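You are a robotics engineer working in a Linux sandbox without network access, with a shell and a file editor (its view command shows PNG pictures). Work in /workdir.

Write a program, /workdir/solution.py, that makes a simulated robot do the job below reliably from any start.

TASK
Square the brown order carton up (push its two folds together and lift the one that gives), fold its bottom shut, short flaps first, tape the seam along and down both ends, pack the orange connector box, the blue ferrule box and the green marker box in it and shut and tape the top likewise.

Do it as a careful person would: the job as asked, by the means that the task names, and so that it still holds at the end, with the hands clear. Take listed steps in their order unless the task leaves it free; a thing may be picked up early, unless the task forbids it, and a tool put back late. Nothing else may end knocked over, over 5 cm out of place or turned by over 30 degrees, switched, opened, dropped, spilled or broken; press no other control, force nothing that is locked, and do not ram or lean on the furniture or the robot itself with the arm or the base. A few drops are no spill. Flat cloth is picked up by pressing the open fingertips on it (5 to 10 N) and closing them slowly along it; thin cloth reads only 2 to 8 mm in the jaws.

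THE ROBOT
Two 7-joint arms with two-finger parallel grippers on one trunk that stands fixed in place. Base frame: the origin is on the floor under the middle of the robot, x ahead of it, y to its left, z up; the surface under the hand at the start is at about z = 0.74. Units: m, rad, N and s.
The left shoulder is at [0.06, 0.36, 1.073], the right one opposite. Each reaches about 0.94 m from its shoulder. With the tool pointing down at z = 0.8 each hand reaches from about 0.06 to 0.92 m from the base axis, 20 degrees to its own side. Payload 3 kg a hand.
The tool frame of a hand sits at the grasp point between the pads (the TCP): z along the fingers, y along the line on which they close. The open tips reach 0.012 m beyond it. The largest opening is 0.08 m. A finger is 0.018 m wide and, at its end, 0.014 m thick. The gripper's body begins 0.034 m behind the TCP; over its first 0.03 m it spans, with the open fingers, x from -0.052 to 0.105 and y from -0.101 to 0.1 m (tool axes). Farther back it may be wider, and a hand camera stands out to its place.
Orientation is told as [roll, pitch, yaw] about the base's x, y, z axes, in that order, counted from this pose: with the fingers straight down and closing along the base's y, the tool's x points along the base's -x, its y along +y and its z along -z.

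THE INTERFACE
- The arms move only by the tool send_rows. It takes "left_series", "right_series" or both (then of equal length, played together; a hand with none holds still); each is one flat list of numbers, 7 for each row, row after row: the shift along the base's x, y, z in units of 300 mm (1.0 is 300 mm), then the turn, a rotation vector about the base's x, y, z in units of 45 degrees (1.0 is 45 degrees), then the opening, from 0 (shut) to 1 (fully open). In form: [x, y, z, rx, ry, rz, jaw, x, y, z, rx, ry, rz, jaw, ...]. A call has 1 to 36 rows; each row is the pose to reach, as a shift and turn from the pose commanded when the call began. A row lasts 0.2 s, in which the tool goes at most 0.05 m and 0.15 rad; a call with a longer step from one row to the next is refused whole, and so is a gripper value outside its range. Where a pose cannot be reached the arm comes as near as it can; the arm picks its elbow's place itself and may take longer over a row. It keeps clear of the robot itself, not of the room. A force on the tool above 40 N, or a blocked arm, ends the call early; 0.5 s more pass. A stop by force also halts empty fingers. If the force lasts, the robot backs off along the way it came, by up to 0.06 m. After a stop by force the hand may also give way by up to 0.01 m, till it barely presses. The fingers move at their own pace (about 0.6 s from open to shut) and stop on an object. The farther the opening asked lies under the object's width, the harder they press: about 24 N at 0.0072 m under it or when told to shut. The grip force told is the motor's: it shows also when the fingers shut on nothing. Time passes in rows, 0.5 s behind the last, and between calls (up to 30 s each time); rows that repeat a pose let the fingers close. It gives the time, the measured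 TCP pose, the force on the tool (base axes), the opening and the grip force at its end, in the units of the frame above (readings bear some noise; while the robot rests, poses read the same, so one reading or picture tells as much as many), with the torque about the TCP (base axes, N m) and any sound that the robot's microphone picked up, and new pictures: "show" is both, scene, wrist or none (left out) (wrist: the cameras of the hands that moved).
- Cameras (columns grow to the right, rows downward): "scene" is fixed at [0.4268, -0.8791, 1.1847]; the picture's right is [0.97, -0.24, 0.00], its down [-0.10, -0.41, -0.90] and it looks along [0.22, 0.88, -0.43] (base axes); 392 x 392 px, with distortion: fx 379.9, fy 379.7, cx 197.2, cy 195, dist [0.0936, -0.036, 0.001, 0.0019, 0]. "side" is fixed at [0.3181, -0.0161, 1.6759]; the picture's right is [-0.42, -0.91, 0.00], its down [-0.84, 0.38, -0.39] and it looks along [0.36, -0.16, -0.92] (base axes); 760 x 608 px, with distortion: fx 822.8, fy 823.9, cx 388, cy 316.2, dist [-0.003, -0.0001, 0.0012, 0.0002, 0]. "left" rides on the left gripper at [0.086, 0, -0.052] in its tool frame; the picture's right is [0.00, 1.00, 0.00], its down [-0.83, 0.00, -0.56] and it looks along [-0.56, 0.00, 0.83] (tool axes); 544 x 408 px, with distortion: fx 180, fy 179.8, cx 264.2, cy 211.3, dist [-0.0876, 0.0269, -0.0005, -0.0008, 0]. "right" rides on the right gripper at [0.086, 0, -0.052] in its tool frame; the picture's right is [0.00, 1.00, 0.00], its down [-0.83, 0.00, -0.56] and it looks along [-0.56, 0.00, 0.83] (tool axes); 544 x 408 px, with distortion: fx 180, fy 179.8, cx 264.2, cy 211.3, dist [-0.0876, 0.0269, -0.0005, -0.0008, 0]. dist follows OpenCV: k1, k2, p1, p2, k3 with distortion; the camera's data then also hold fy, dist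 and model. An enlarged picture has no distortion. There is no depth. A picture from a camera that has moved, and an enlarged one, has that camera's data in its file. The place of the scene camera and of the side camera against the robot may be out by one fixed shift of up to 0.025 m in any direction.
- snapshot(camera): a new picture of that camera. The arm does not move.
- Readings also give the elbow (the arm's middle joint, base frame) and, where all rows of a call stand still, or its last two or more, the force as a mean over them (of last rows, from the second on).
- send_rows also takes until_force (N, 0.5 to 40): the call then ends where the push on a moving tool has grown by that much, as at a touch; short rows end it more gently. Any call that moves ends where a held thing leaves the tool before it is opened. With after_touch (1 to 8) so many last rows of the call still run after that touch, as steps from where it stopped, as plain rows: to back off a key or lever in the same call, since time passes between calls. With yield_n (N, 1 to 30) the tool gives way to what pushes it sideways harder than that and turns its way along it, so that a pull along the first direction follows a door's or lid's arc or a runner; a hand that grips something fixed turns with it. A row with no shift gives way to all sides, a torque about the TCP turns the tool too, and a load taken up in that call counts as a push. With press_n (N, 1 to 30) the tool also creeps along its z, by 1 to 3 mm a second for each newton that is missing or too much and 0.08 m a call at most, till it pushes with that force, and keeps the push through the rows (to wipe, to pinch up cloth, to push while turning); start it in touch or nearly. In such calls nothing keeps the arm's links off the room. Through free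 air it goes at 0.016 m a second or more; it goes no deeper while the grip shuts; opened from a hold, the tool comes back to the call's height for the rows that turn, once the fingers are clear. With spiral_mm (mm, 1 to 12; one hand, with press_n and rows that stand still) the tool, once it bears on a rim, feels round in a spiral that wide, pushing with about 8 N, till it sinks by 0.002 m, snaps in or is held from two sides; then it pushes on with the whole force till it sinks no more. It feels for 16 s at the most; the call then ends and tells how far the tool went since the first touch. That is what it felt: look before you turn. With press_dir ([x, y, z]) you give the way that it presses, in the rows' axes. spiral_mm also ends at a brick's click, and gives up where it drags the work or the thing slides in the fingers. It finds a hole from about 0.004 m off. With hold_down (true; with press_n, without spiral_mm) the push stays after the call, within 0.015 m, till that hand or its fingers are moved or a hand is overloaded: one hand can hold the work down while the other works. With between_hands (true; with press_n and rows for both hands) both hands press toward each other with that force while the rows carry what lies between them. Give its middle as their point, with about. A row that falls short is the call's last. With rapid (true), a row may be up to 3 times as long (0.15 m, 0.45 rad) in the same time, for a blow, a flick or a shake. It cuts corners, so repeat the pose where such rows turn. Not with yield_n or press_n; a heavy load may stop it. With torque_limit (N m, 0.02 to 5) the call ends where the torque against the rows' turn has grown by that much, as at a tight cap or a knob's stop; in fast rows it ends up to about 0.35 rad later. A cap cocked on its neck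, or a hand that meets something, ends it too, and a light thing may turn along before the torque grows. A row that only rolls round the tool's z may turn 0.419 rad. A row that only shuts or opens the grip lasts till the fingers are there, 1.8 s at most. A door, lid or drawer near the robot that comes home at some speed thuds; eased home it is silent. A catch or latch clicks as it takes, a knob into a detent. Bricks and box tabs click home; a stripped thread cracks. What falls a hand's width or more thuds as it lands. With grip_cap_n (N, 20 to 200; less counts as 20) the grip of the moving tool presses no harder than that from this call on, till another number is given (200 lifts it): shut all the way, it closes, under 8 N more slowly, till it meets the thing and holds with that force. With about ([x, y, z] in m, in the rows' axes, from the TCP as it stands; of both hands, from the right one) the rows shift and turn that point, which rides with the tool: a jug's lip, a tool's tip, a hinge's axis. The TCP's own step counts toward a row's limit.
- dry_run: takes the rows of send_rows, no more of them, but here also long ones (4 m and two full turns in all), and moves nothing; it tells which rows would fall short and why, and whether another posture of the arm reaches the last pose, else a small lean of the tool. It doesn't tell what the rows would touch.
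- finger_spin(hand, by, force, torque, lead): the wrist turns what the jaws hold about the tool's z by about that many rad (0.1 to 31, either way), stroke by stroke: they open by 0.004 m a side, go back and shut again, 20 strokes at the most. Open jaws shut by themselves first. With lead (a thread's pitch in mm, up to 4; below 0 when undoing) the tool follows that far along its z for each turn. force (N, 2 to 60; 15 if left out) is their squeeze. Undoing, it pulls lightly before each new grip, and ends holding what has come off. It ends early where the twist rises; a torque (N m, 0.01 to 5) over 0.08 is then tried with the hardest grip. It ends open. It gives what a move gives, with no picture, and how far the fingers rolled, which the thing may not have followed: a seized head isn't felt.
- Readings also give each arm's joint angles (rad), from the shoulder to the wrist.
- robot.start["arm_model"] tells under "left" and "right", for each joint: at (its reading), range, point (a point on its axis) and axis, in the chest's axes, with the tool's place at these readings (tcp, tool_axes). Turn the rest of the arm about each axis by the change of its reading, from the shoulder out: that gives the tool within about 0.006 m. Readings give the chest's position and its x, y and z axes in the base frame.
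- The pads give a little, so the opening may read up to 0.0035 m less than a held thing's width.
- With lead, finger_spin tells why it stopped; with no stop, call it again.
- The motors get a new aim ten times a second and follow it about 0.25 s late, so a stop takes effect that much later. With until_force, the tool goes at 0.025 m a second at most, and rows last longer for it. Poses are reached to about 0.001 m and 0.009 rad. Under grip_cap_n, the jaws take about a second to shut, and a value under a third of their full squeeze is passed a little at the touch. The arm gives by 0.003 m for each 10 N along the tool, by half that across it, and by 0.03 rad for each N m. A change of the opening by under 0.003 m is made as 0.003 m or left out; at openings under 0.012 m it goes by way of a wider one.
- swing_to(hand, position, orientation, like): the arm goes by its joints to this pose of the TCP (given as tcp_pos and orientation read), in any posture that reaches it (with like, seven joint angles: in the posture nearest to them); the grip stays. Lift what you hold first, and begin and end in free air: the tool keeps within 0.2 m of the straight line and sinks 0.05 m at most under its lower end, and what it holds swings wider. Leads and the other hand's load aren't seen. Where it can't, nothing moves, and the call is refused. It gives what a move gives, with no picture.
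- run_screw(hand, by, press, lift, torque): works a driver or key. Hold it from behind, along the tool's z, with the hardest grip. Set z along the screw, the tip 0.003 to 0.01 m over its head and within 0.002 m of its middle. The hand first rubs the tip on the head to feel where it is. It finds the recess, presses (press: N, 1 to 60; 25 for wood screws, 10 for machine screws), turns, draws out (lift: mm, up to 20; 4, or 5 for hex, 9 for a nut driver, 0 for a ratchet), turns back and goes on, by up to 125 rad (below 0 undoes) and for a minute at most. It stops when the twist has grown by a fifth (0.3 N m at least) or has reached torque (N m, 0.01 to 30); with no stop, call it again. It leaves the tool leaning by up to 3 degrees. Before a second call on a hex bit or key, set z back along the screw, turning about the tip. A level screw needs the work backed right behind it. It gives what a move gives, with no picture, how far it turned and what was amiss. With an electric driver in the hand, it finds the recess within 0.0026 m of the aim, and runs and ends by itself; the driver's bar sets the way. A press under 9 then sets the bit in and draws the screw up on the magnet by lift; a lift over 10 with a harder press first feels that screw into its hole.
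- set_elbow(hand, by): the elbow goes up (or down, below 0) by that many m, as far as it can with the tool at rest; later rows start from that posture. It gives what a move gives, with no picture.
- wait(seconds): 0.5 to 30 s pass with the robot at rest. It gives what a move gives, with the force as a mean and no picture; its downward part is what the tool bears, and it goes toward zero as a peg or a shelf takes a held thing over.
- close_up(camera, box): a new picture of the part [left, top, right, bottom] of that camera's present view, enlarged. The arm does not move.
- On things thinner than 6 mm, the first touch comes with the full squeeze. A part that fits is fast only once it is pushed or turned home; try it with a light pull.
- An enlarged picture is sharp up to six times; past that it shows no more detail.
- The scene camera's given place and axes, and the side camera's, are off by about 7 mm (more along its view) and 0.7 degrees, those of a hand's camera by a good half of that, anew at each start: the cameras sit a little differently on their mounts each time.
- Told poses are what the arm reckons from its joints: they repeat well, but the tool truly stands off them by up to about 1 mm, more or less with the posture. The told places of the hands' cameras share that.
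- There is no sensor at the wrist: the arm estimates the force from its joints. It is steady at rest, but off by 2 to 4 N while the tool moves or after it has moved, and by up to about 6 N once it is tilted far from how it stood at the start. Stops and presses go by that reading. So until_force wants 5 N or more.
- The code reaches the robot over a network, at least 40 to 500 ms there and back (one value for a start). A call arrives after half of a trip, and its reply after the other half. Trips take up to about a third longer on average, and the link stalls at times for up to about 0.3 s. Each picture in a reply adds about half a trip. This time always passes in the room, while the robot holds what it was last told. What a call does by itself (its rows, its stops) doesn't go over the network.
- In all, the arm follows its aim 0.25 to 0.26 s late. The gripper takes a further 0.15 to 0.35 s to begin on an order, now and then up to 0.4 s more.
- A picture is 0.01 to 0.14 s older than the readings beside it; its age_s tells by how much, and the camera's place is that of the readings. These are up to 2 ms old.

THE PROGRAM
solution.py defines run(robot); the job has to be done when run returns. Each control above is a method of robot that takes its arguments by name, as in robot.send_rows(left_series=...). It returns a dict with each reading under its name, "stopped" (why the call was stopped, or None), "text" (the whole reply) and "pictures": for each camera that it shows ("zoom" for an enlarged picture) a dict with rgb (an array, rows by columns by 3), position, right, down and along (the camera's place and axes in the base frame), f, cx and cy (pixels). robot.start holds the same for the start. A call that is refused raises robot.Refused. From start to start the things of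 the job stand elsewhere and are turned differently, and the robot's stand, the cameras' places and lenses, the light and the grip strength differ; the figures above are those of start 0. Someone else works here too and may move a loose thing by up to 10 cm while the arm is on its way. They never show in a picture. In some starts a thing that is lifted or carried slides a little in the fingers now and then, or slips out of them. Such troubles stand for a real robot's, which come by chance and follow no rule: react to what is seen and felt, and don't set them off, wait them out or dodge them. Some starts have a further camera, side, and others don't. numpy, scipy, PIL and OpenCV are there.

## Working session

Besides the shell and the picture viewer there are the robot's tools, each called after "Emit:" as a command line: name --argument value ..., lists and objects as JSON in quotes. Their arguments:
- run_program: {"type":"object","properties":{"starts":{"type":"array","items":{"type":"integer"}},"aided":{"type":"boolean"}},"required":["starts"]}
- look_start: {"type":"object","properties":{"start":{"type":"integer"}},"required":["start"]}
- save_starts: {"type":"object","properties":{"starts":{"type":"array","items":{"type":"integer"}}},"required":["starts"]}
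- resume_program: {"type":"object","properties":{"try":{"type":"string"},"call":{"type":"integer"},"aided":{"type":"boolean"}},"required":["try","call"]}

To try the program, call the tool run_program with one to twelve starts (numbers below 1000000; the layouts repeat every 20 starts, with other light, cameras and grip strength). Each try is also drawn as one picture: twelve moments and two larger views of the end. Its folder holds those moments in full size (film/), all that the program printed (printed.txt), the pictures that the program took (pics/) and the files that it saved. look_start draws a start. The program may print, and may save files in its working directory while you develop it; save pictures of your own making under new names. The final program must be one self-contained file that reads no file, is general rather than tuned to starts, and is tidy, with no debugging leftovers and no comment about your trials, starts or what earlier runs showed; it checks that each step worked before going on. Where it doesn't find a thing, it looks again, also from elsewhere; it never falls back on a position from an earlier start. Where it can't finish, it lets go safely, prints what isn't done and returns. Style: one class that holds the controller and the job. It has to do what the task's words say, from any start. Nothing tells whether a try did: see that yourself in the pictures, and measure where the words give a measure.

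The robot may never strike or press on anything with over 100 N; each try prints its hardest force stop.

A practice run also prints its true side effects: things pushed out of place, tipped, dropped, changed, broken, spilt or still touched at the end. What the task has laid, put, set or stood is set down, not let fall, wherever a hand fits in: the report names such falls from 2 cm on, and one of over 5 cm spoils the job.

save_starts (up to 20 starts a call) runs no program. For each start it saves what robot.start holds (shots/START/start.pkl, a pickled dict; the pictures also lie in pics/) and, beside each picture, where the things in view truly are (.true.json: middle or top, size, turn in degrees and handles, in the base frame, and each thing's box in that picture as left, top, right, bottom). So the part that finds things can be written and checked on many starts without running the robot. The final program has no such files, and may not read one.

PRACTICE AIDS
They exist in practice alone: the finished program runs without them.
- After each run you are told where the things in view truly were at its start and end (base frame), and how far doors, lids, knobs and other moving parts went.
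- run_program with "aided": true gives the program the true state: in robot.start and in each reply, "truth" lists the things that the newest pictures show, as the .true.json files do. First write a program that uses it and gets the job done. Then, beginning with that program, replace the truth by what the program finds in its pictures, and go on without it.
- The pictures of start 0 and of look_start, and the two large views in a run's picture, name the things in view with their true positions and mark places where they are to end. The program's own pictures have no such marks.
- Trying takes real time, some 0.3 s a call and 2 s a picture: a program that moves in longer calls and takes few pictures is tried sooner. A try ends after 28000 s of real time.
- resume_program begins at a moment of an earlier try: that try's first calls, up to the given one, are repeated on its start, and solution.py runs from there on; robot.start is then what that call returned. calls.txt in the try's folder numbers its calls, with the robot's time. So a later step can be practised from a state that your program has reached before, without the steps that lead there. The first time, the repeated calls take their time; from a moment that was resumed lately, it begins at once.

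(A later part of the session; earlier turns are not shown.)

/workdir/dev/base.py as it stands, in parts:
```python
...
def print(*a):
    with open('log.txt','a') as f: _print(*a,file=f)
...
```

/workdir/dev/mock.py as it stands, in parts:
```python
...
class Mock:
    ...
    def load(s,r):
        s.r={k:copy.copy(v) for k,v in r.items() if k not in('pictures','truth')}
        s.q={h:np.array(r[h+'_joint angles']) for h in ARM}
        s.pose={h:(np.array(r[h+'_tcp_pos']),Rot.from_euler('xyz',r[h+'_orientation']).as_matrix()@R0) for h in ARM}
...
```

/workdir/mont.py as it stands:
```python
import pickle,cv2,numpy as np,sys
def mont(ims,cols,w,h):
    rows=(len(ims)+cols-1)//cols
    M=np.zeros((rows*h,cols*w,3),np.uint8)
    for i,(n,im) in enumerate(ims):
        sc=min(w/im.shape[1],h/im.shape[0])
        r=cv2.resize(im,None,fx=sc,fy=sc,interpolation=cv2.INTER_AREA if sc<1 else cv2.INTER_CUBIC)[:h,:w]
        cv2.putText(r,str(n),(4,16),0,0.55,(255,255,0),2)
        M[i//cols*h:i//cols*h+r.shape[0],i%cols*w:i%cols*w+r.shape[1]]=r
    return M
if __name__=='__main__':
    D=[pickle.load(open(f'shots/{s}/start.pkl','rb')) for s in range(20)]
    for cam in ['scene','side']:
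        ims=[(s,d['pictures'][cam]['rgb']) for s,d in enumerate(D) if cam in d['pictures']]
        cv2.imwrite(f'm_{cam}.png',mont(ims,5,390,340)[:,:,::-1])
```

View /workdir/v.png

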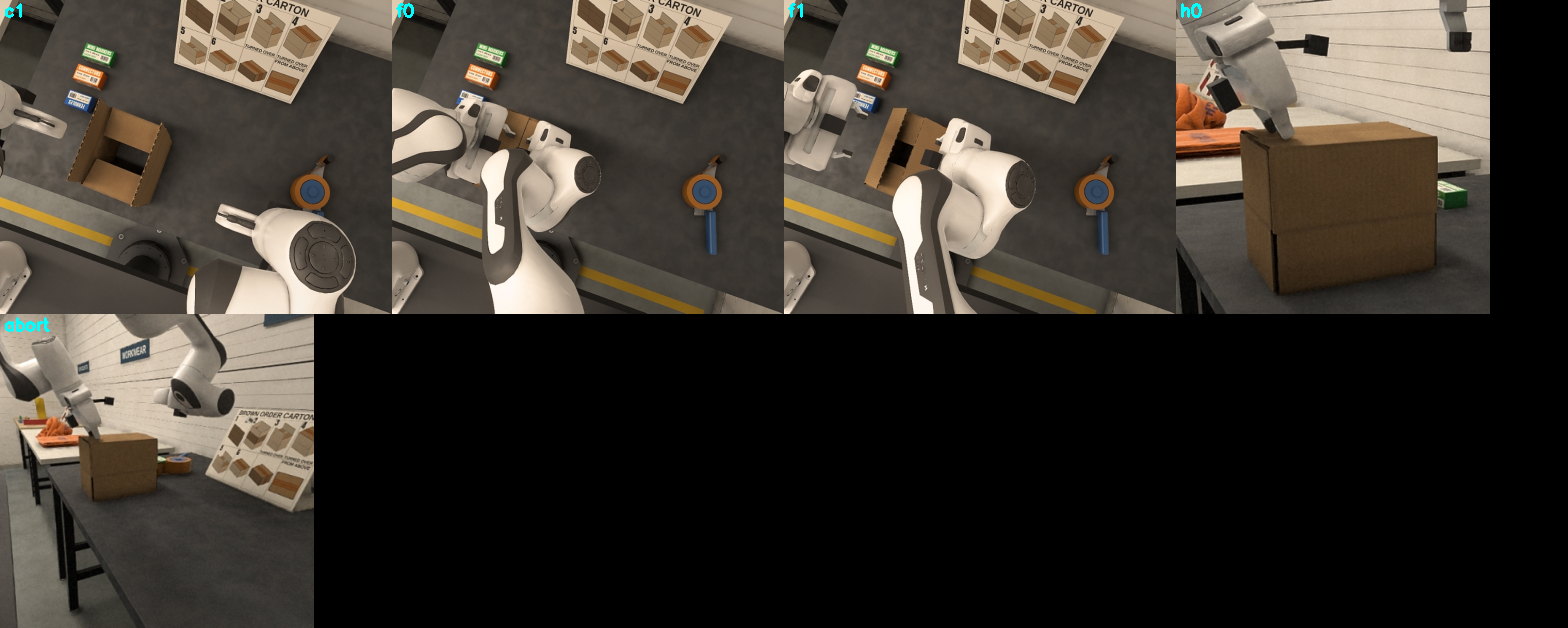

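```bash
cd /workdir && ls && ls dev runs | head -100 && cat dev/base.py
```

```text
__pycache__
dev
lg
lgs
m.py
m_scene.png
m_side.png
mk.sh
mont.py
pics
rect.py
runs
shots
solution.py
start0
summ.py
v.png
v2.png
vw
dev:
base.py
e1.py
e2.py
e2_keep.py
g1.py
kin.py
lay.py
mock.py
p1.py
p1t.py
p2.py
p3.py
p4.py
p5.py
p6.py
replay.py
t1.py
t2.py
t3.py

runs:
002_start16
003_start12
004_start17
005_start15
006_start18
007_start18
008_start18
009_start18
010_start18
011_start18
012_start18
013_start18
014_start18
015_start18
016_start18
017_start12
017_start32
017_start52
018_start12
018_start32
018_start52
019_start12
019_start32
020_start18
021_start18
022_start11
022_start12
022_start15
022_start38
022_start4
022_start6
023_start12
024_start12
025_start12
026_start12
027_start12
028_start12
029_start12
030_start12
import numpy as np, cv2, json, pickle, os, time
from scipy.spatial.transform import Rotation as Rot, Slerp
R0=np.diag([-1.,1.,-1.])
Z=np.array([0,0,1.])
def A(*a): return np.array(a,float)
def rot(ax,deg): return Rot.from_rotvec(np.array(ax,float)/np.linalg.norm(ax)*np.radians(deg)).as_matrix()
def rz(d): return rot([0,0,1],d)
def ry(d): return rot([0,1,0],d)
def rx(d): return rot([1,0,0],d)
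def down(yaw=0): return rz(yaw)@R0
def unit(v): v=np.array(v,float); return v/np.linalg.norm(v)
def frame(z,x):
    z=unit(z); x=np.array(x,float); x=unit(x-z*(x@z)); return np.c_[x,np.cross(z,x),z]
def rv(R): return Rot.from_matrix(R).as_rotvec()
np.set_printoptions(precision=4,suppress=True,linewidth=160)
_print=print
def print(*a):
    with open('log.txt','a') as f: _print(*a,file=f)
class Bot:
    def __init__(s,robot):
        s.t0=time.time(); s.strict=True; s.r=robot; s.last=robot.start; s.n=0; s.truth={}
        s.p={};s.R={};s.j={}
        s.take(robot.start)
        for h in('left','right'):
            s.sync(h); s.j[h]=1.0 if s.last[h+'_grip_width']>0.079 and s.last[h+'_grasp_force']<2 else (0. if s.last[h+'_grasp_force']>2 else s.last[h+'_grip_width']/0.08)
    def take(s,r):
        if 'left_tcp_pos' in r: s.last=r
        for t in r.get('truth') or []: s.truth[t['name'].replace('brown order ','')]=t
        return r
    def pos(s,h): return np.array(s.last[h+'_tcp_pos'])
    def ori(s,h): return Rot.from_euler('xyz',s.last[h+'_orientation']).as_matrix()@R0
    def F(s,h): return np.array(s.last[h+'_contact_force'])
    def q(s,h): return np.array(s.last[h+'_joint angles'])
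    def sync(s,h): s.p[h]=s.pos(h); s.R[h]=s.ori(h)
    def interp(s,h,wps,step,astep):
        out=[];p,R,j=s.p[h],s.R[h],s.j[h]
        for w in wps:
            p1=p if w[0] is None else np.array(w[0],float); R1=R if len(w)<2 or w[1] is None else w[1]; j1=j if len(w)<3 or w[2] is None else w[2]
            d=rv(R1@R.T); n=max(1,int(np.ceil(max(np.linalg.norm(p1-p)/step,np.linalg.norm(d)/astep)-1e-6)))
            if len(w)>3: n=max(n,w[3])
            for i in range(1,n+1): out.append((p+(p1-p)*i/n,Rot.from_rotvec(d*i/n).as_matrix()@R,j1))
            p,R,j=p1,R1,j1
        return out
    def rows(s,rows,**kw):
        n=max(len(v) for v in rows.values())
        rows={h:v+[v[-1]]*(n-len(v)) for h,v in rows.items()}
        i=0
        while i<n:
            k=min(36,n-i)
            while True:
                big=max(np.linalg.norm(rv(v[m][1]@s.R[h].T)) for h,v in rows.items() for m in range(i,i+k))
                if big<2.9 or k==1: break
                k-=1
            a={}
            for h,v in rows.items():
                a[h+'_series']=[float(x) for (p,R,j) in v[i:i+k] for x in (*((p-s.p[h])/0.3),*(rv(R@s.R[h].T)/(np.pi/4)),j)]
            r=s.take(s.r.send_rows(**a,**kw)); s.n+=1
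            for h,v in rows.items(): s.p[h],s.R[h],s.j[h]=v[i+k-1]
            for h in rows:
                if h+' hand out of reach' in r['text']:
                    print('  REACH',[l for l in r['text'].split('\n') if 'out of reach' in l])
                    for g in rows: s.sync(g)
            if r['stopped']:
                print('  stop:',r['stopped'][:90])
                for h in rows: s.sync(h)
                if 'as was asked' not in r['stopped'] and s.strict: s.st('ABORT'); s.snap('scene','abort'); raise RuntimeError('stop')
                return r
            i+=k
        return r
    def go(s,h,*wps,step=0.04,astep=0.14,**kw):
        return s.rows({h:s.interp(h,wps,step,astep)},**kw)
    def go2(s,L,Rr,step=0.04,astep=0.14,**kw):
        return s.rows({'left':s.interp('left',L,step,astep),'right':s.interp('right',Rr,step,astep)},**kw)
    def jaw(s,h,j,**kw): return s.rows({h:[(s.p[h],s.R[h],j)]},**kw)
    def swing(s,h,p,R,like=None):
        kw={} if like is None else {'like':[float(x) for x in like]}
        r=s.take(s.r.swing_to(hand=h,position=[float(x) for x in p],orientation=[float(x) for x in Rot.from_matrix(R@R0.T).as_euler('xyz')],**kw)); s.n+=1; s.sync(h); return r
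    def snap(s,cam,name=None,box=None):
        r=s.take(s.r.snapshot(camera=cam) if box is None else s.r.close_up(camera=cam,box=[int(x) for x in box])); s.n+=1
        p=r['pictures'][cam if box is None else 'zoom']
        if name:
            cv2.imwrite(name+'.png',p['rgb'][:,:,::-1]); pickle.dump((p,dict(s.truth)),open(name+'.pkl','wb'))
        return p
    def st(s,tag,*hs):
        print(tag,'#%d t%.0f/%.0f'%(s.n,s.last['t'],time.time()-s.t0),' | '.join('%s p%s e%s F%s M%s w%.4f g%.0f'%(h[0],s.pos(h),np.round((s.pos(h)-s.p[h])*1000,1),np.round(s.F(h),1),np.round(s.last[h+'_moment'],2),s.last[h+'_grip_width'],s.last[h+'_grasp_force']) for h in hs or('left','right')), [l for l in s.last['text'].split('\n') if not l.startswith(('left_','right_','t:','chest')) and 'joints allow' not in l and 'stop' not in l] or '')
    def angles(s):
        return ' '.join('%s=%.0f'%(''.join(w[0] if w!='back' else 'k' for w in n.split()[1:]),t['now']) for n,t in sorted(s.truth.items()) if 'now' in t)
def proj(p,X):
    X=np.atleast_2d(X)-p['position']; c=np.c_[X@p['right'],X@p['down'],X@p['along']]
    x,y=c[:,0]/c[:,2],c[:,1]/c[:,2]
    if 'dist' in p:
        k1,k2,p1,p2,k3=p['dist']; r2=x*x+y*y; k=1+k1*r2+k2*r2*r2+k3*r2**3
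        x,y=x*k+2*p1*x*y+p2*(r2+2*x*x),y*k+p1*(r2+2*y*y)+2*p2*x*y
    return np.c_[p['f']*x+p['cx'],p.get('fy',p['f'])*y+p['cy']]
def boxfor(p,X,m=5):
    u=proj(p,X); h,w=p['rgb'].shape[:2]
    return [max(0,u[:,0].min()-m),max(0,u[:,1].min()-m),min(w,u[:,0].max()+m),min(h,u[:,1].max()+m)]
def cube(c,r): return np.array(c)+np.array([[a,b,d] for a in(-1,1) for b in(-1,1) for d in(-1,1)])*r
CAM=A(0.086,0,-0.052); CAMDIR=A(-0.56,0,0.83)
def lookpose(target,dirn,dist,up):
    "tool pose such that camera looks along dirn at target; up = rough direction of tool x"
    Rc=frame(dirn,up); T=frame(CAMDIR,[1,0,0]); R=Rc@T.T
    return np.array(target)-unit(dirn)*dist-R@CAM,R
```

```bash
cd /workdir && cat dev/p6.py && cat mk.sh && cat dev/replay.py && ls runs/030_start12 runs/030_start12/film runs/030_start12/pics | head -80
```

```text
TABLE=.74
HS=('left','right')
def wrap(a,m=360): return (a+m/2)%m-m/2
def lean(n,alpha,w=-Z,cam=-1):
    "fingers along w, tipped by alpha toward n; cam=-1: camera on the side away from n"
    a=np.radians(alpha); return frame(n*np.sin(a)+w*np.cos(a),cam*(n*np.cos(a)-w*np.sin(a)))
def edge(p,R,side=-1): return (p-R@A(.009*side,0,.012),R)
class Job(Bot):
    def look(s,n=None,cam='scene'):
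        s.snap(cam,n); print('   ',n,s.angles(),[s.truth[k]['centre'] for k in('carton left wall','carton right wall','carton back wall')])
    def expect(s,x,y,th=None):
        if '/mock/' in os.getcwd():
            s.truth['carton']=dict(s.truth['carton'],centre=[x,y,.742],yaw=-90)
            if th: s.truth['carton left wall']=dict(s.truth['carton left wall'],now=th)
    def park(s):
        for name,x in(('green marker box',.80),('orange connector box',.715),('blue ferrule box',.63)):
            t=s.truth[name]; h=t['size'][2]; yaw=wrap(t['yaw']+45,180)-45-0
            yaw=wrap(t['yaw']-60,180)+60 if 0 else wrap(t['yaw']+60,180)-60
            p=A(*t['centre'][:2],TABLE+h-.014); q=A(x,.32,p[2]+.001)
            s.go('left',(p+Z*.07,down(yaw),1)); s.snap('left'); t=s.truth[name]; yaw=wrap(t['yaw']+60,180)-60; p=A(*t['centre'][:2],p[2])
            s.go('left',(p+Z*.07,down(yaw),1),(p,None,1),(p,None,0))
            s.go('left',(p+Z*.06,None),(q+Z*.06,down(-90)),(q+Z*.01,None),(q,None),(q,None,1),(q+Z*.07,None))
    def drag(s,x,y):
        c=s.truth['carton']; yaw=c['yaw']; C=A(*c['centre'][:2],TABLE)+rz(yaw)@A(.08,0,0); goal=A(x,y,TABLE); turn=wrap(-90-yaw)
        def pose(k,z):
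            d=rz(yaw+turn*k)@A(.15,0,0); m=C+(goal-C)*k+Z*(z+.012)
            return (m-d,lean(A(0,-1,0),0),0),(m+d,lean(A(0,1,0),0),0)
        def both(*ks,**kw): ps=[pose(*k) for k in ks]; s.go2([p[0] for p in ps],[p[1] for p in ps],**kw)
        both((0,.08)); both((0,.02)); both((0,.012),(0,.007),step=.004); s.st('press')
        both((.5,.007),(1,.007),step=.012); s.st('dragged'); both((1,.06)); s.look('a0'); s.expect(x,y+.08)
    def square(s):
        c=s.truth['carton']; O=A(*c['centre'][:2],TABLE); Rc=rz(c['yaw']); u=Rc[:,0]
        def PL(a,z,t): return edge(O+u*a+Z*z,lean(u,t))
        def PR(a,z,t): return edge(O+u*a+Z*z,lean(-u,t))
        def arc(th,d,dz,t): a=np.radians(th); return PR(.11+.16*np.cos(a)-d,.003+.16*np.sin(a)-dz,t)
        s.go2([PL(-.125,.06,0)+(1,)],[PR(.285,.06,0)+(1,)])
        s.go2([PL(-.12,.015,8),PL(-.12,.0037,8)+(None,3)],[PR(.28,.015,8),PR(.28,.008,8)+(None,3)],step=.03)
        s.go2([PL(-.105,.0037,8)],[PR(.263,.008,8)],step=.003); s.st('sq')
        s.go('right',arc(8,.007,0,8),arc(15,.005,.001,8),arc(25,.002,.002,8),arc(35,0,.003,8),arc(45,-.002,.004,8),step=0.01); s.st('th45')
        s.go2([PL(-.108,.009,20)+(None,5),PL(-.110,.014,35)+(None,4),PL(-.110,.014,35)+(None,4)],[arc(60,-.003,.005,0)+(None,5),arc(75,-.004,.006,-8)+(None,4),arc(88,-.005,.006,-17)+(None,4)]); s.st('88'); s.look('a1')
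        s.go('left',PL(-.20,.04,35),PL(-.30,.16,20))
        s.go('right',arc(100,-.005,.005,-17),arc(115,-.005,.005,-17),arc(126,-.005,.005,-17),step=.012); s.st('124'); s.look()
        s.go('right',arc(115,-.012,.001,-17),arc(100,-.012,.001,-17),arc(85,-.012,.001,-17),arc(70,-.012,.001,-10),arc(60,-.03,-.04,0),step=0.015); s.look('a2'); s.expect(.47,.08,70)

    def carry(s,M,way,step=.02,astep=.1,**kw):
        "way: list of (shift, rotation) of the middle M from now"
        rows=[];p,R=np.zeros(3),np.eye(3)
        for p1,R1 in way:
            d=rv(R1@R.T); n=max(1,int(np.ceil(max(np.linalg.norm(p1-p)/step,np.linalg.norm(d)/astep))))
            rows+=[(p+(p1-p)*i/n,Rot.from_rotvec(d*i/n).as_matrix()@R) for i in range(1,n+1)]; p,R=p1,R1
        a={h+'_series':[float(x) for p,R in rows for x in(*(p/.3),*(rv(R)/(np.pi/4)),s.j[h])] for h in HS}
        if '/mock/' in os.getcwd():
            return s.rows({h:[(M+p+R@(s.p[h]-M),R@s.R[h],s.j[h]) for p,R in rows] for h in HS})
        r=s.take(s.r.send_rows(**a,about=[float(x) for x in M-s.pos('right')],**kw)); s.n+=1
        if r['stopped']: print('  stop',r['stopped'])
        for h in HS: s.sync(h)
    def wall(s,k): return A(*s.truth['carton %s wall'%k]['centre'])
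    def tube(s):
        l,r,b=s.wall('left'),s.wall('right'),s.wall('back'); C=(l+r)/2; u=unit((r-l)*A(1,1,0)); w=unit((b-C)*A(1,1,0)); return C,u,w
    def fake(s,C,u,w):
        if '/mock/' in os.getcwd():
            for k,p in(('left',C-u*.112),('right',C+u*.112),('back',C+w*.082)): s.truth['carton %s wall'%k]=dict(s.truth['carton %s wall'%k],centre=list(p))
    def tip(s):
        s.fake(A(.47,.03,.817),A(0,-1,0),Z)
        C,u,_=s.tube(); M=A(C[0],C[1],TABLE+.09); r0=45
        def pose(M,half,roll,u=u,al=77):
            w=rot(u,roll)@-Z
            return [edge(M-n*half,lean(n,al,w,1),1)+(1,) for n in(u,-u)]
        def both(*ks,**kw): ps=[pose(*k) for k in ks]; s.go2([p[0] for p in ps],[p[1] for p in ps],**kw)
        s.go2([(M-u*.22+Z*.16,down(0))],[(M+u*.22+Z*.16,down(0))])
        both((M+Z*.06,.19,50,u,60)); both((M,.16,r0)); both((M,.135,r0),step=.015); both((M,.110,r0),step=.005); s.st('squeeze'); s.look('b0')
        G=A(.5,.06,TABLE+.1315); D=G-M
        s.carry(M,[(Z*.04,rot(u,0)),(Z*.08,rot(u,-30)),(D/2+Z*.06,rot(u,-60)),(D+Z*.02,rot(u,-90)),(D+Z*.004,rot(u,-90))],step=.02,astep=.1,between_hands=True,press_n=15); s.st('turned'); s.look('b1')
        both((G,.109,r0-90),(G,.125,r0-90),step=.003); s.look('b2'); both((G,.17,r0-90),(G+Z*.1,.21,0,u,50)); s.look('b3'); s.fake(G,u,A(.92,-.38,0))
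    def turn(s):
        C,u,w=s.tube(); yaw=np.degrees(np.arctan2(u[1],u[0])); P=C-w*.082; P[2]=TABLE+.261-.018
        s.go2([(P+Z*.06+A(0,.1,0),down(0)),(P+Z*.06,down(yaw+180),.6)],[(A(.45,-.3,1.1),down(0))])
        s.go('left',(P,None),(P,None,0)); s.st('pinch')
        G=A(.5,.07,C[2]); turn=-180-yaw
        s.go('left',(P+Z*.003,None),*[(C+(G-C)*k+rz(turn*k)@(P-C)+Z*.003,down(yaw+180+turn*k)) for k in(.25,.5,.75,1)],astep=.1); s.look('c0')
        s.go('left',(s.p['left']-Z*.003,None),(None,None,.6),(s.p['left']+Z*.06,None)); s.look('c1'); s.fake(G,A(-1,0,0),A(-.38,-.92,0))
    def shorts(s):
        C,u,w=s.tube(); C[2]=TABLE+.177
        def P(n,a,r,beta=12,off=.010):
            a=np.radians(a); b=np.radians(beta); z=n*np.sin(b)-Z*np.cos(b); R=frame(z,A(-1,0,0)-u*(u@A(-1,0,0))); y=R[:,1]*np.sign(R[:,1]@n)
            tip=C-n*.112+n*(r*np.sin(a)-off*np.cos(a))+Z*(r*np.cos(a)+off*np.sin(a))
            return (tip-y*.047-z*.004,R,1)
        def both(*ks,**kw): s.go2([P(u,*k) for k in ks],[P(-u,*k) for k in ks],**kw)
        def see(n): s.st(n); s.look(n,'side')
        both((-30,.1),(-15,.06)); see('d0')
        both((0,.06),(15,.06),step=.006); see('d15')
        both((30,.058),(45,.055),step=.008); see('d45')
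        both((30,.058),(0,.06),(-10,.06),step=.015); see('r45')
        both((0,.06),(30,.058),(60,.05),(90,.045),step=.008); see('d90')
        both((60,.05),(30,.058),(0,.06),(-10,.06),step=.015); see('r90')
        both((0,.06),(30,.058),(60,.05),(90,.045),(110,.045),(125,.045),step=.008); see('d125')
        both((110,.045),(90,.045),(60,.045),(30,.05),step=.015); see('r125')
        both((60,.05),(90,.045),(110,.045),(125,.045),(140,.043),(150,.04),step=.008); see('d150')
        both((125,.045),(110,.045),(90,.045),(60,.045),(30,.05),(0,.11),step=.015); see('r150'); s.look('e0')
    def over(s):
        s.free(); C,u,w=s.tube(); C[2]=TABLE+.177
        def P(n,a,r,beta=12,off=.010):
            a=np.radians(a); b=np.radians(beta); z=n*np.sin(b)-Z*np.cos(b); R=frame(z,A(-1,0,0)-u*(u@A(-1,0,0))); y=R[:,1]*np.sign(R[:,1]@n)
            tip=C-n*.112+n*(r*np.sin(a)-off*np.cos(a))+Z*(r*np.cos(a)+off*np.sin(a))
            return (tip-y*.047-z*.004,R,1)
        def both(*ks,**kw): s.go2([P(u,*k) for k in ks],[P(-u,*k) for k in ks],**kw)
        def see(n): s.st(n); s.look(n,'side')
        both((40,.07),(70,.045),(100,.04),(130,.04),step=.015); see('o130'); s.take(s.r.wait(seconds=15)); s.n+=1
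        both((100,.04),(70,.04),(40,.05),step=.015); see('r')
        both((70,.045),(100,.04),(130,.04,6),(150,.037,3),step=.012); see('o150')
        for a in(160,168,175):
            both((a,.035,0),step=.003); see('o%d'%a)
            if max(abs(s.F(h)[1]) for h in HS)>18: break
        both((140,.035,3),(100,.04,8),(70,.04),(30,.05),(0,.11),step=.012); see('r2')
    def free(s):
        for h in HS: s.sync(h)
    def turn(s):
        s.free(); C,u,w=s.tube(); yaw=np.degrees(np.arctan2(u[1],u[0])); P=C+w*.082; P[2]=TABLE+.261-.018
        s.go2([(A(.47,.3,1.1),None)],[(A(.45,-.3,1.1),down(0))]); s.swing('left',A(.5,.2,1.1),down(-45),like=[0,0,0,2.3,0,.9,-.8]); print(s.q('left'))
        s.go('left',(P+Z*.06,down(yaw),.6),(P,None),(P,None,0)); s.st('pinch')
        G=A(.5,.07,C[2]); turn=-yaw
        s.go('left',(P+Z*.003,None),*[(C+(G-C)*k+rz(turn*k)@(P-C)+Z*.003,down(yaw+turn*k)) for k in(.25,.5,.75,1)],astep=.1)
        s.go('left',(s.p['left']-Z*.003,None),(None,None,.6),(s.p['left']+Z*.06,None),(A(.5,.25,1.06),None)); s.look('c1','side'); s.fake(G,A(1,0,0),A(0,1,0))
    def longs(s,top=.181):
        C,u,w=s.tube(); C[2]=TABLE+top; w=np.cross(Z,u); w*=-np.sign(w[1])
        def P(n,a,r,off=.0135):
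            a=np.radians(a); R=lean(n,40)
            return (C-n*.082+n*(r*np.sin(a)-off*np.cos(a))+Z*(r*np.cos(a)+off*np.sin(a))-R[:,2]*.003,R,1)
        def both(*ks,**kw): s.go2([P(w,*k) for k in ks],[P(-w,*k) for k in ks],**kw)
        both((-40,.11),(-20,.06)); both((0,.06),(20,.06),(40,.058),(60,.056),(75,.055),(90,.055),step=.01); s.st('long'); s.look('f0','side')
        both((60,.056),(30,.06),(0,.12),step=.02); s.look('f1','side')
    def G(s,g,a,z):
        t=np.radians(g); m=s.m; nose=m*np.cos(t)+Z*np.sin(t); y=m*np.sin(t)-Z*np.cos(t); Rg=np.c_[nose,y,np.cross(nose,y)]
        return (s.T+m*a+Z*z+Rg@(GRIP-ROLLER),Rg@TG)
    def see(s,n):
        s.st(n); p=s.r.start['pictures']
        s.snap('scene',n,boxfor(p['scene'],cube(s.T,A(.17,.08,.12)))); print('   ',s.angles(),s.wall('back'),[k for k in s.truth if 'tape' in k])
    def fetch(s):
        g=s.truth['blue tape gun']; pg=A(*g['centre']); Rg=rz(g['yaw'])
        s.go('right',(A(.5,-.3,1.05),Rg@TG,.6),(pg+Rg@GRIP+Z*.08,Rg@TG),(pg+Rg@GRIP,Rg@TG),(None,None,0)); s.st('gun','right')
        s.go('right',(s.p['right']+Z*.12,None),step=.025)
    def tape(s):
        C,u,w=s.tube(); s.T=A(C[0],C[1],TABLE+.183); s.m=m=u*-np.sign(u[0]); R=lean(-m,25,cam=1)
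        def L(a,z,j): return (s.T+m*a+Z*(z+.014),R,j)
        s.go('right',(A(.5,-.3,1.05),down(0))); s.go('left',L(.08,.09,1),L(.08,.045,1)); s.go('left',L(.08,.02,.85),L(.08,.005,.7),L(.08,-.003,.6),step=.006); s.see('h0')
        s.fetch()
        p,R2=s.G(-80,-.16,.03)
        s.go('right',(A(.58,-.3,1.08),None),(p+A(0,-.2,0),R2),(p,R2),s.G(-80,-.15,-.06),step=.03,astep=.1); s.see('h1')
        for i,a in enumerate((-.128,-.123,-.118)): s.go('right',s.G(-80,a,-.06),step=.004); s.see('i%d'%i)
        s.go('right',s.G(-80,-.118,-.03),step=.005); s.see('j0')
        s.go('right',s.G(-80,-.119,-.005),s.G(-80,-.116,.004),s.G(-80,-.108,.009),s.G(-80,-.09,.0105),step=.004); s.see('j1')
        s.go('right',s.G(-80,-.03,.0105),step=.008); s.see('j2'); s.snap('side','j2s',boxfor(s.r.start['pictures']['side'],cube(s.T,A(.17,.08,.02))))
GRIP=A(-.044,-.017,-.002); ROLLER=A(.14,-.05,0); TG=frame([0,0,-1],[-1,0,0])
def run(robot):
    b=Job(robot)
    b.park(); b.drag(.47,0); b.square(); b.tip(); b.shorts(); b.over(); b.turn(); b.longs(); b.tape()
#!/bin/bash
# usage: [R="'012_start18',13"] mk.sh files...
cd /workdir; (cat "$@"; echo "RESUME=(${R})"; cat dev/replay.py) > solution.py; python3 -m py_compile solution.py

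import os as _os, pickle as _pk, time as _tm
class _Rec:
    """Development only: records every reply; with RESUME it feeds the recorded ones back first."""
    def __init__(s,robot):
        s.rb=robot; s.Refused=robot.Refused; s.i=0; s.upto=0
        _os.makedirs('rep',exist_ok=True)
        if RESUME:
            s.src='/workdir/runs/'+RESUME[0]+'/rep/'; s.upto=RESUME[1]
            s.start=s.old(0)
        else:
            s.start=robot.start; s.put(0,('start',robot.start))
    def old(s,i):
        f=_os.path.realpath(s.src+'%d.pkl'%i); _os.symlink(f,'rep/%d.pkl'%i)
        s.name,r=_pk.load(open(f,'rb'))
        if isinstance(r,dict) and 'left_tcp_pos' in r: s.rd=r
        return r
    def put(s,i,r): _pk.dump(r,open('rep/%d.pkl'%i,'wb'))
    def __getattr__(s,name):
        def call(**kw):
            s.i+=1
            if s.i<=s.upto:
                r=s.old(s.i)
                if s.name!=name: raise RuntimeError('replay out of step at %d: %s vs %s'%(s.i,s.name,name))
                if s.i==s.upto:
                    print('======== live from here',s.i)
                    if hasattr(type(s.rb),'load'): s.rb.load(s.rd); s.rb.n=s.i
            else:
                try: r=getattr(s.rb,name)(**kw)
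                except s.Refused as e: r=('refused',str(e))
                s.put(s.i,(name,r))
            if isinstance(r,tuple): raise s.Refused(r[1])
            return r
        return call
_run=run
def run(robot):
    try: _run(_Rec(robot))
    except Exception:
        import traceback; print('Traceback',traceback.format_exc()[-700:])
runs/030_start12:
a0.pkl
a0.png
a1.pkl
a1.png
a2.pkl
a2.png
abort.pkl
abort.png
b0.pkl
b0.png
b1.pkl
b1.png
b2.pkl
b2.png
b3.pkl
b3.png
c1.pkl
c1.png
calls.txt
d0.pkl
d0.png
d125.pkl
d125.png
d15.pkl
d15.png
d150.pkl
d150.png
d45.pkl
d45.png
d90.pkl
d90.png
e0.pkl
e0.png
f0.pkl
f0.png
f1.pkl
f1.png
film
film.png
h0.pkl
h0.png
log.txt
o130.pkl
o130.png
o150.pkl
o150.png
o160.pkl
o160.png
o168.pkl
o168.png
o175.pkl
o175.png
pics
printed.txt
r.pkl
r.png
r125.pkl
r125.png
r150.pkl
r150.png
r2.pkl
r2.png
r45.pkl
r45.png
r90.pkl
r90.png
rep
solution.py

runs/030_start12/film:
00_113s.png
01_114s.png
02_133s.png
03_141s.png
04_149s.png
05_159s.png
06_159s.png
07_169s.png
08_179s.png
```

```bash
cd /workdir && ls runs/030_start12/film; tail -12 runs/030_start12/log.txt | cut -c1-400; tail -8 runs/030_start12/calls.txt | cut -c1-300; cat lgs vw m.py
```

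```text
00_113s.png
01_114s.png
02_133s.png
03_141s.png
04_149s.png
05_159s.png
06_159s.png
07_169s.png
08_179s.png
09_194s.png
10_197s.png
11_198s.png
ABORT #96 t197/199 l p[0.4205 0.0707 0.9404] e[ 0.  -1.3  6.4] F[-1.6 -0.2  4.9] M[ 0.34 -0.14  0.05] w0.0474 g0 | r p[0.7147 0.0744 1.0391] e[0. 0. 0.] F[0.7 0.9 3. ] M[-0.58  0.33 -0.04] w0.0000 g26 ['heard: thud']
Traceback lution.py", line 251, in tape
    s.go('right',(A(.58,-.3,1.08),None),(p+A(0,-.2,0),R2),(p,R2),s.G(-80,-.15,-.06),step=.03,astep=.1); s.see('h1')
    ~~~~^^^^^^^^^^^^^^^^^^^^^^^^^^^^^^^^^^^^^^^^^^^^^^^^^^^^^^^^^^^^^^^^^^^^^^^^^^^^^^^^^^^^^^^^^^^^^^
  File "solution.py", line 71, in go
    return s.rows({h:s.interp(h,wps,step,astep)},**kw)
           ~~~~~~^^^^^^^^^^^^^^^^^^^^^^^^^^^^^^^^^^^^^
  File "solution.py", line 66, in rows
    if 'as was asked' not in r['stopped'] and s.strict: s.st('ABORT'); s.snap('scene','abort'); raise RuntimeError('stop')
                                                                                                ^^^^^^^^^^^^^^^^^^^^^^^^^^
RuntimeError: stop

90 176.5 s send_rows
91 179.2 s send_rows
92 179.3 s close_up
93 184.2 s send_rows
94 185.9 s send_rows
95 193.8 s send_rows
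96 197.4 s send_rows
97 197.5 s snapshot
#!/bin/bash
/workdir/lg ${1:-250} $2 | sed 's/e\[0. 0. 0.\]//g; s/w0.0[78].. g.//g; s/ M\[[^]]*\]//g; s/kw=[0-9]*//; s/rw=[0-9]*//; s/[a-z]*=-\?0 //g'
#!/bin/bash
# vw cols w h glob...
n=$(ls /workdir/runs | tail -1 | cut -d_ -f1); rm -f /workdir/v.png; c=$1;w=$2;h=$3; shift 3; python3 /workdir/m.py /workdir/v.png $c $w $h $(for d in /workdir/runs/${n}_start${S:-*}; do for g in "$@"; do ls $d/$g 2>/dev/null; done; done)
import sys,cv2,glob,os
from mont import mont
# usage: m.py out cols w h files...
out,cols,w,h=sys.argv[1],*map(int,sys.argv[2:5])
ims=[(os.path.basename(f)[:-4],cv2.imread(f)) for f in sys.argv[5:]]
cv2.imwrite(out,mont(ims,cols,w,h))
```

View /workdir/runs/030_start12/film.png

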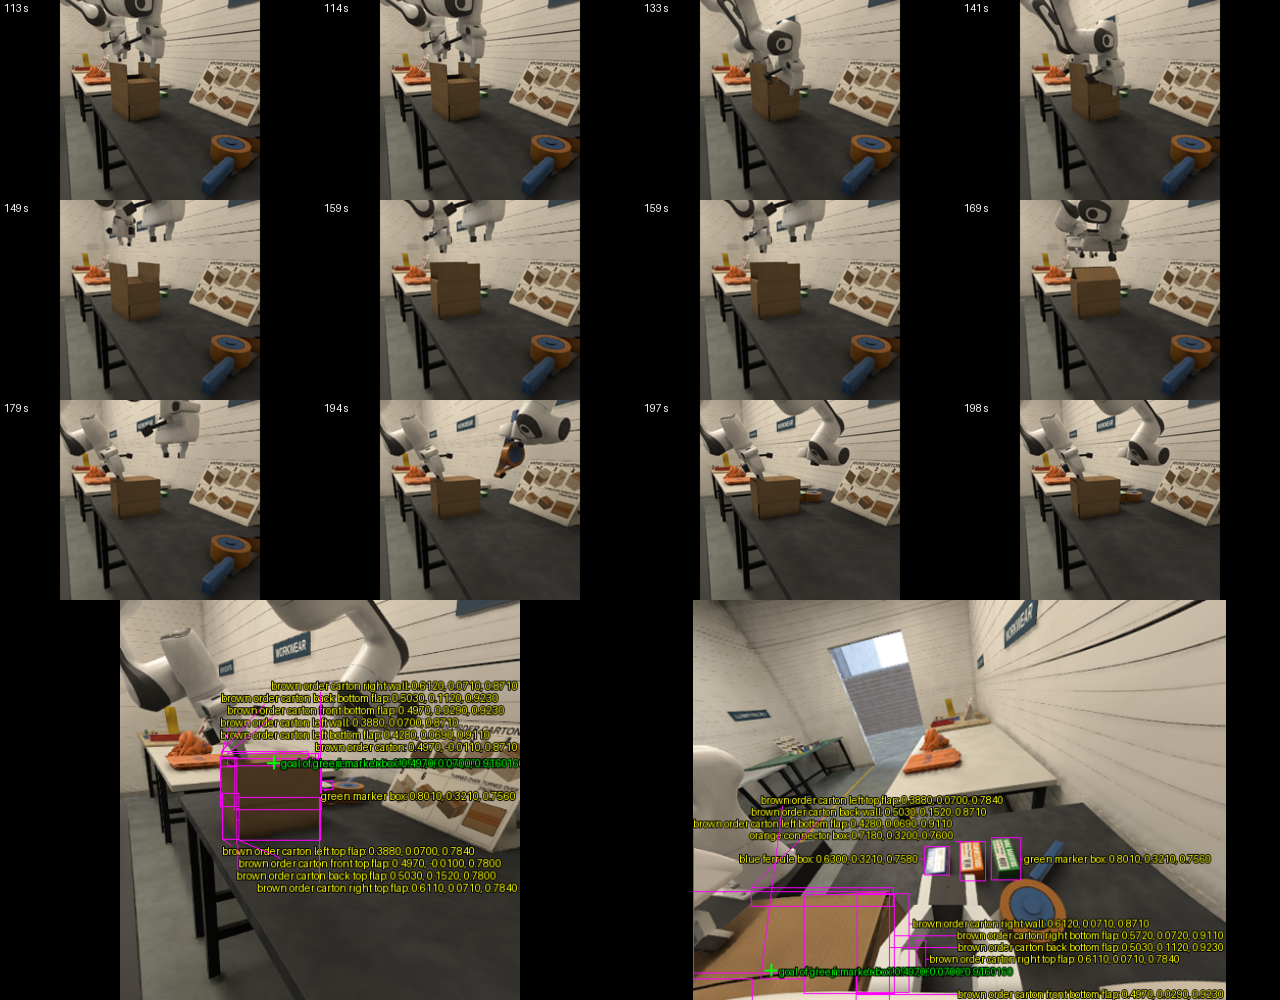

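```bash
cd /workdir && python3 - <<'E'
import pickle
for i in (93,94,95,96):
    n,r=pickle.load(open('runs/030_start12/rep/%d.pkl'%i,'rb'))
    print(i,n,r['stopped'],r['t'],r['right_tcp_pos'],r['right_orientation'],r['right_contact_force'],r['right_moment'],r['right_grip_width'],r['right_grasp_force'])
E
cat runs/030_start12/printed.txt | tail -20; python3 m.py v.png 2 600 600 runs/030_start12/film/09* runs/030_start12/film/10*
```

```text
93 send_rows None 184.2 [0.5249, -0.5303, 0.7672] [-0.001, 0.002, 0.317] [3.4, 0.2, 1.0] [0.0, 0.22, -0.2] 0.0219 36.1
94 send_rows None 185.9 [0.5238, -0.5313, 0.8869] [-0.003, 0.01, 0.318] [1.9, 0.3, -6.0] [-0.22, 0.4, -0.26] 0.0219 35.8
95 send_rows None 193.8 [0.7245, -0.0973, 1.1284] [-1.602, 1.403, 3.11] [3.9, 2.7, -2.5] [-0.4, 0.47, 0.39] 0.0219 36.2
96 send_rows stopped in row 10 (right hand): the held thing left the tool; the commanded pose is now the measured one 197.4 [0.7147, 0.0744, 1.0391] [-1.557, 1.4, -3.128] [0.7, 0.9, 3.0] [-0.58, 0.33, -0.04] 0.0 26.3
```

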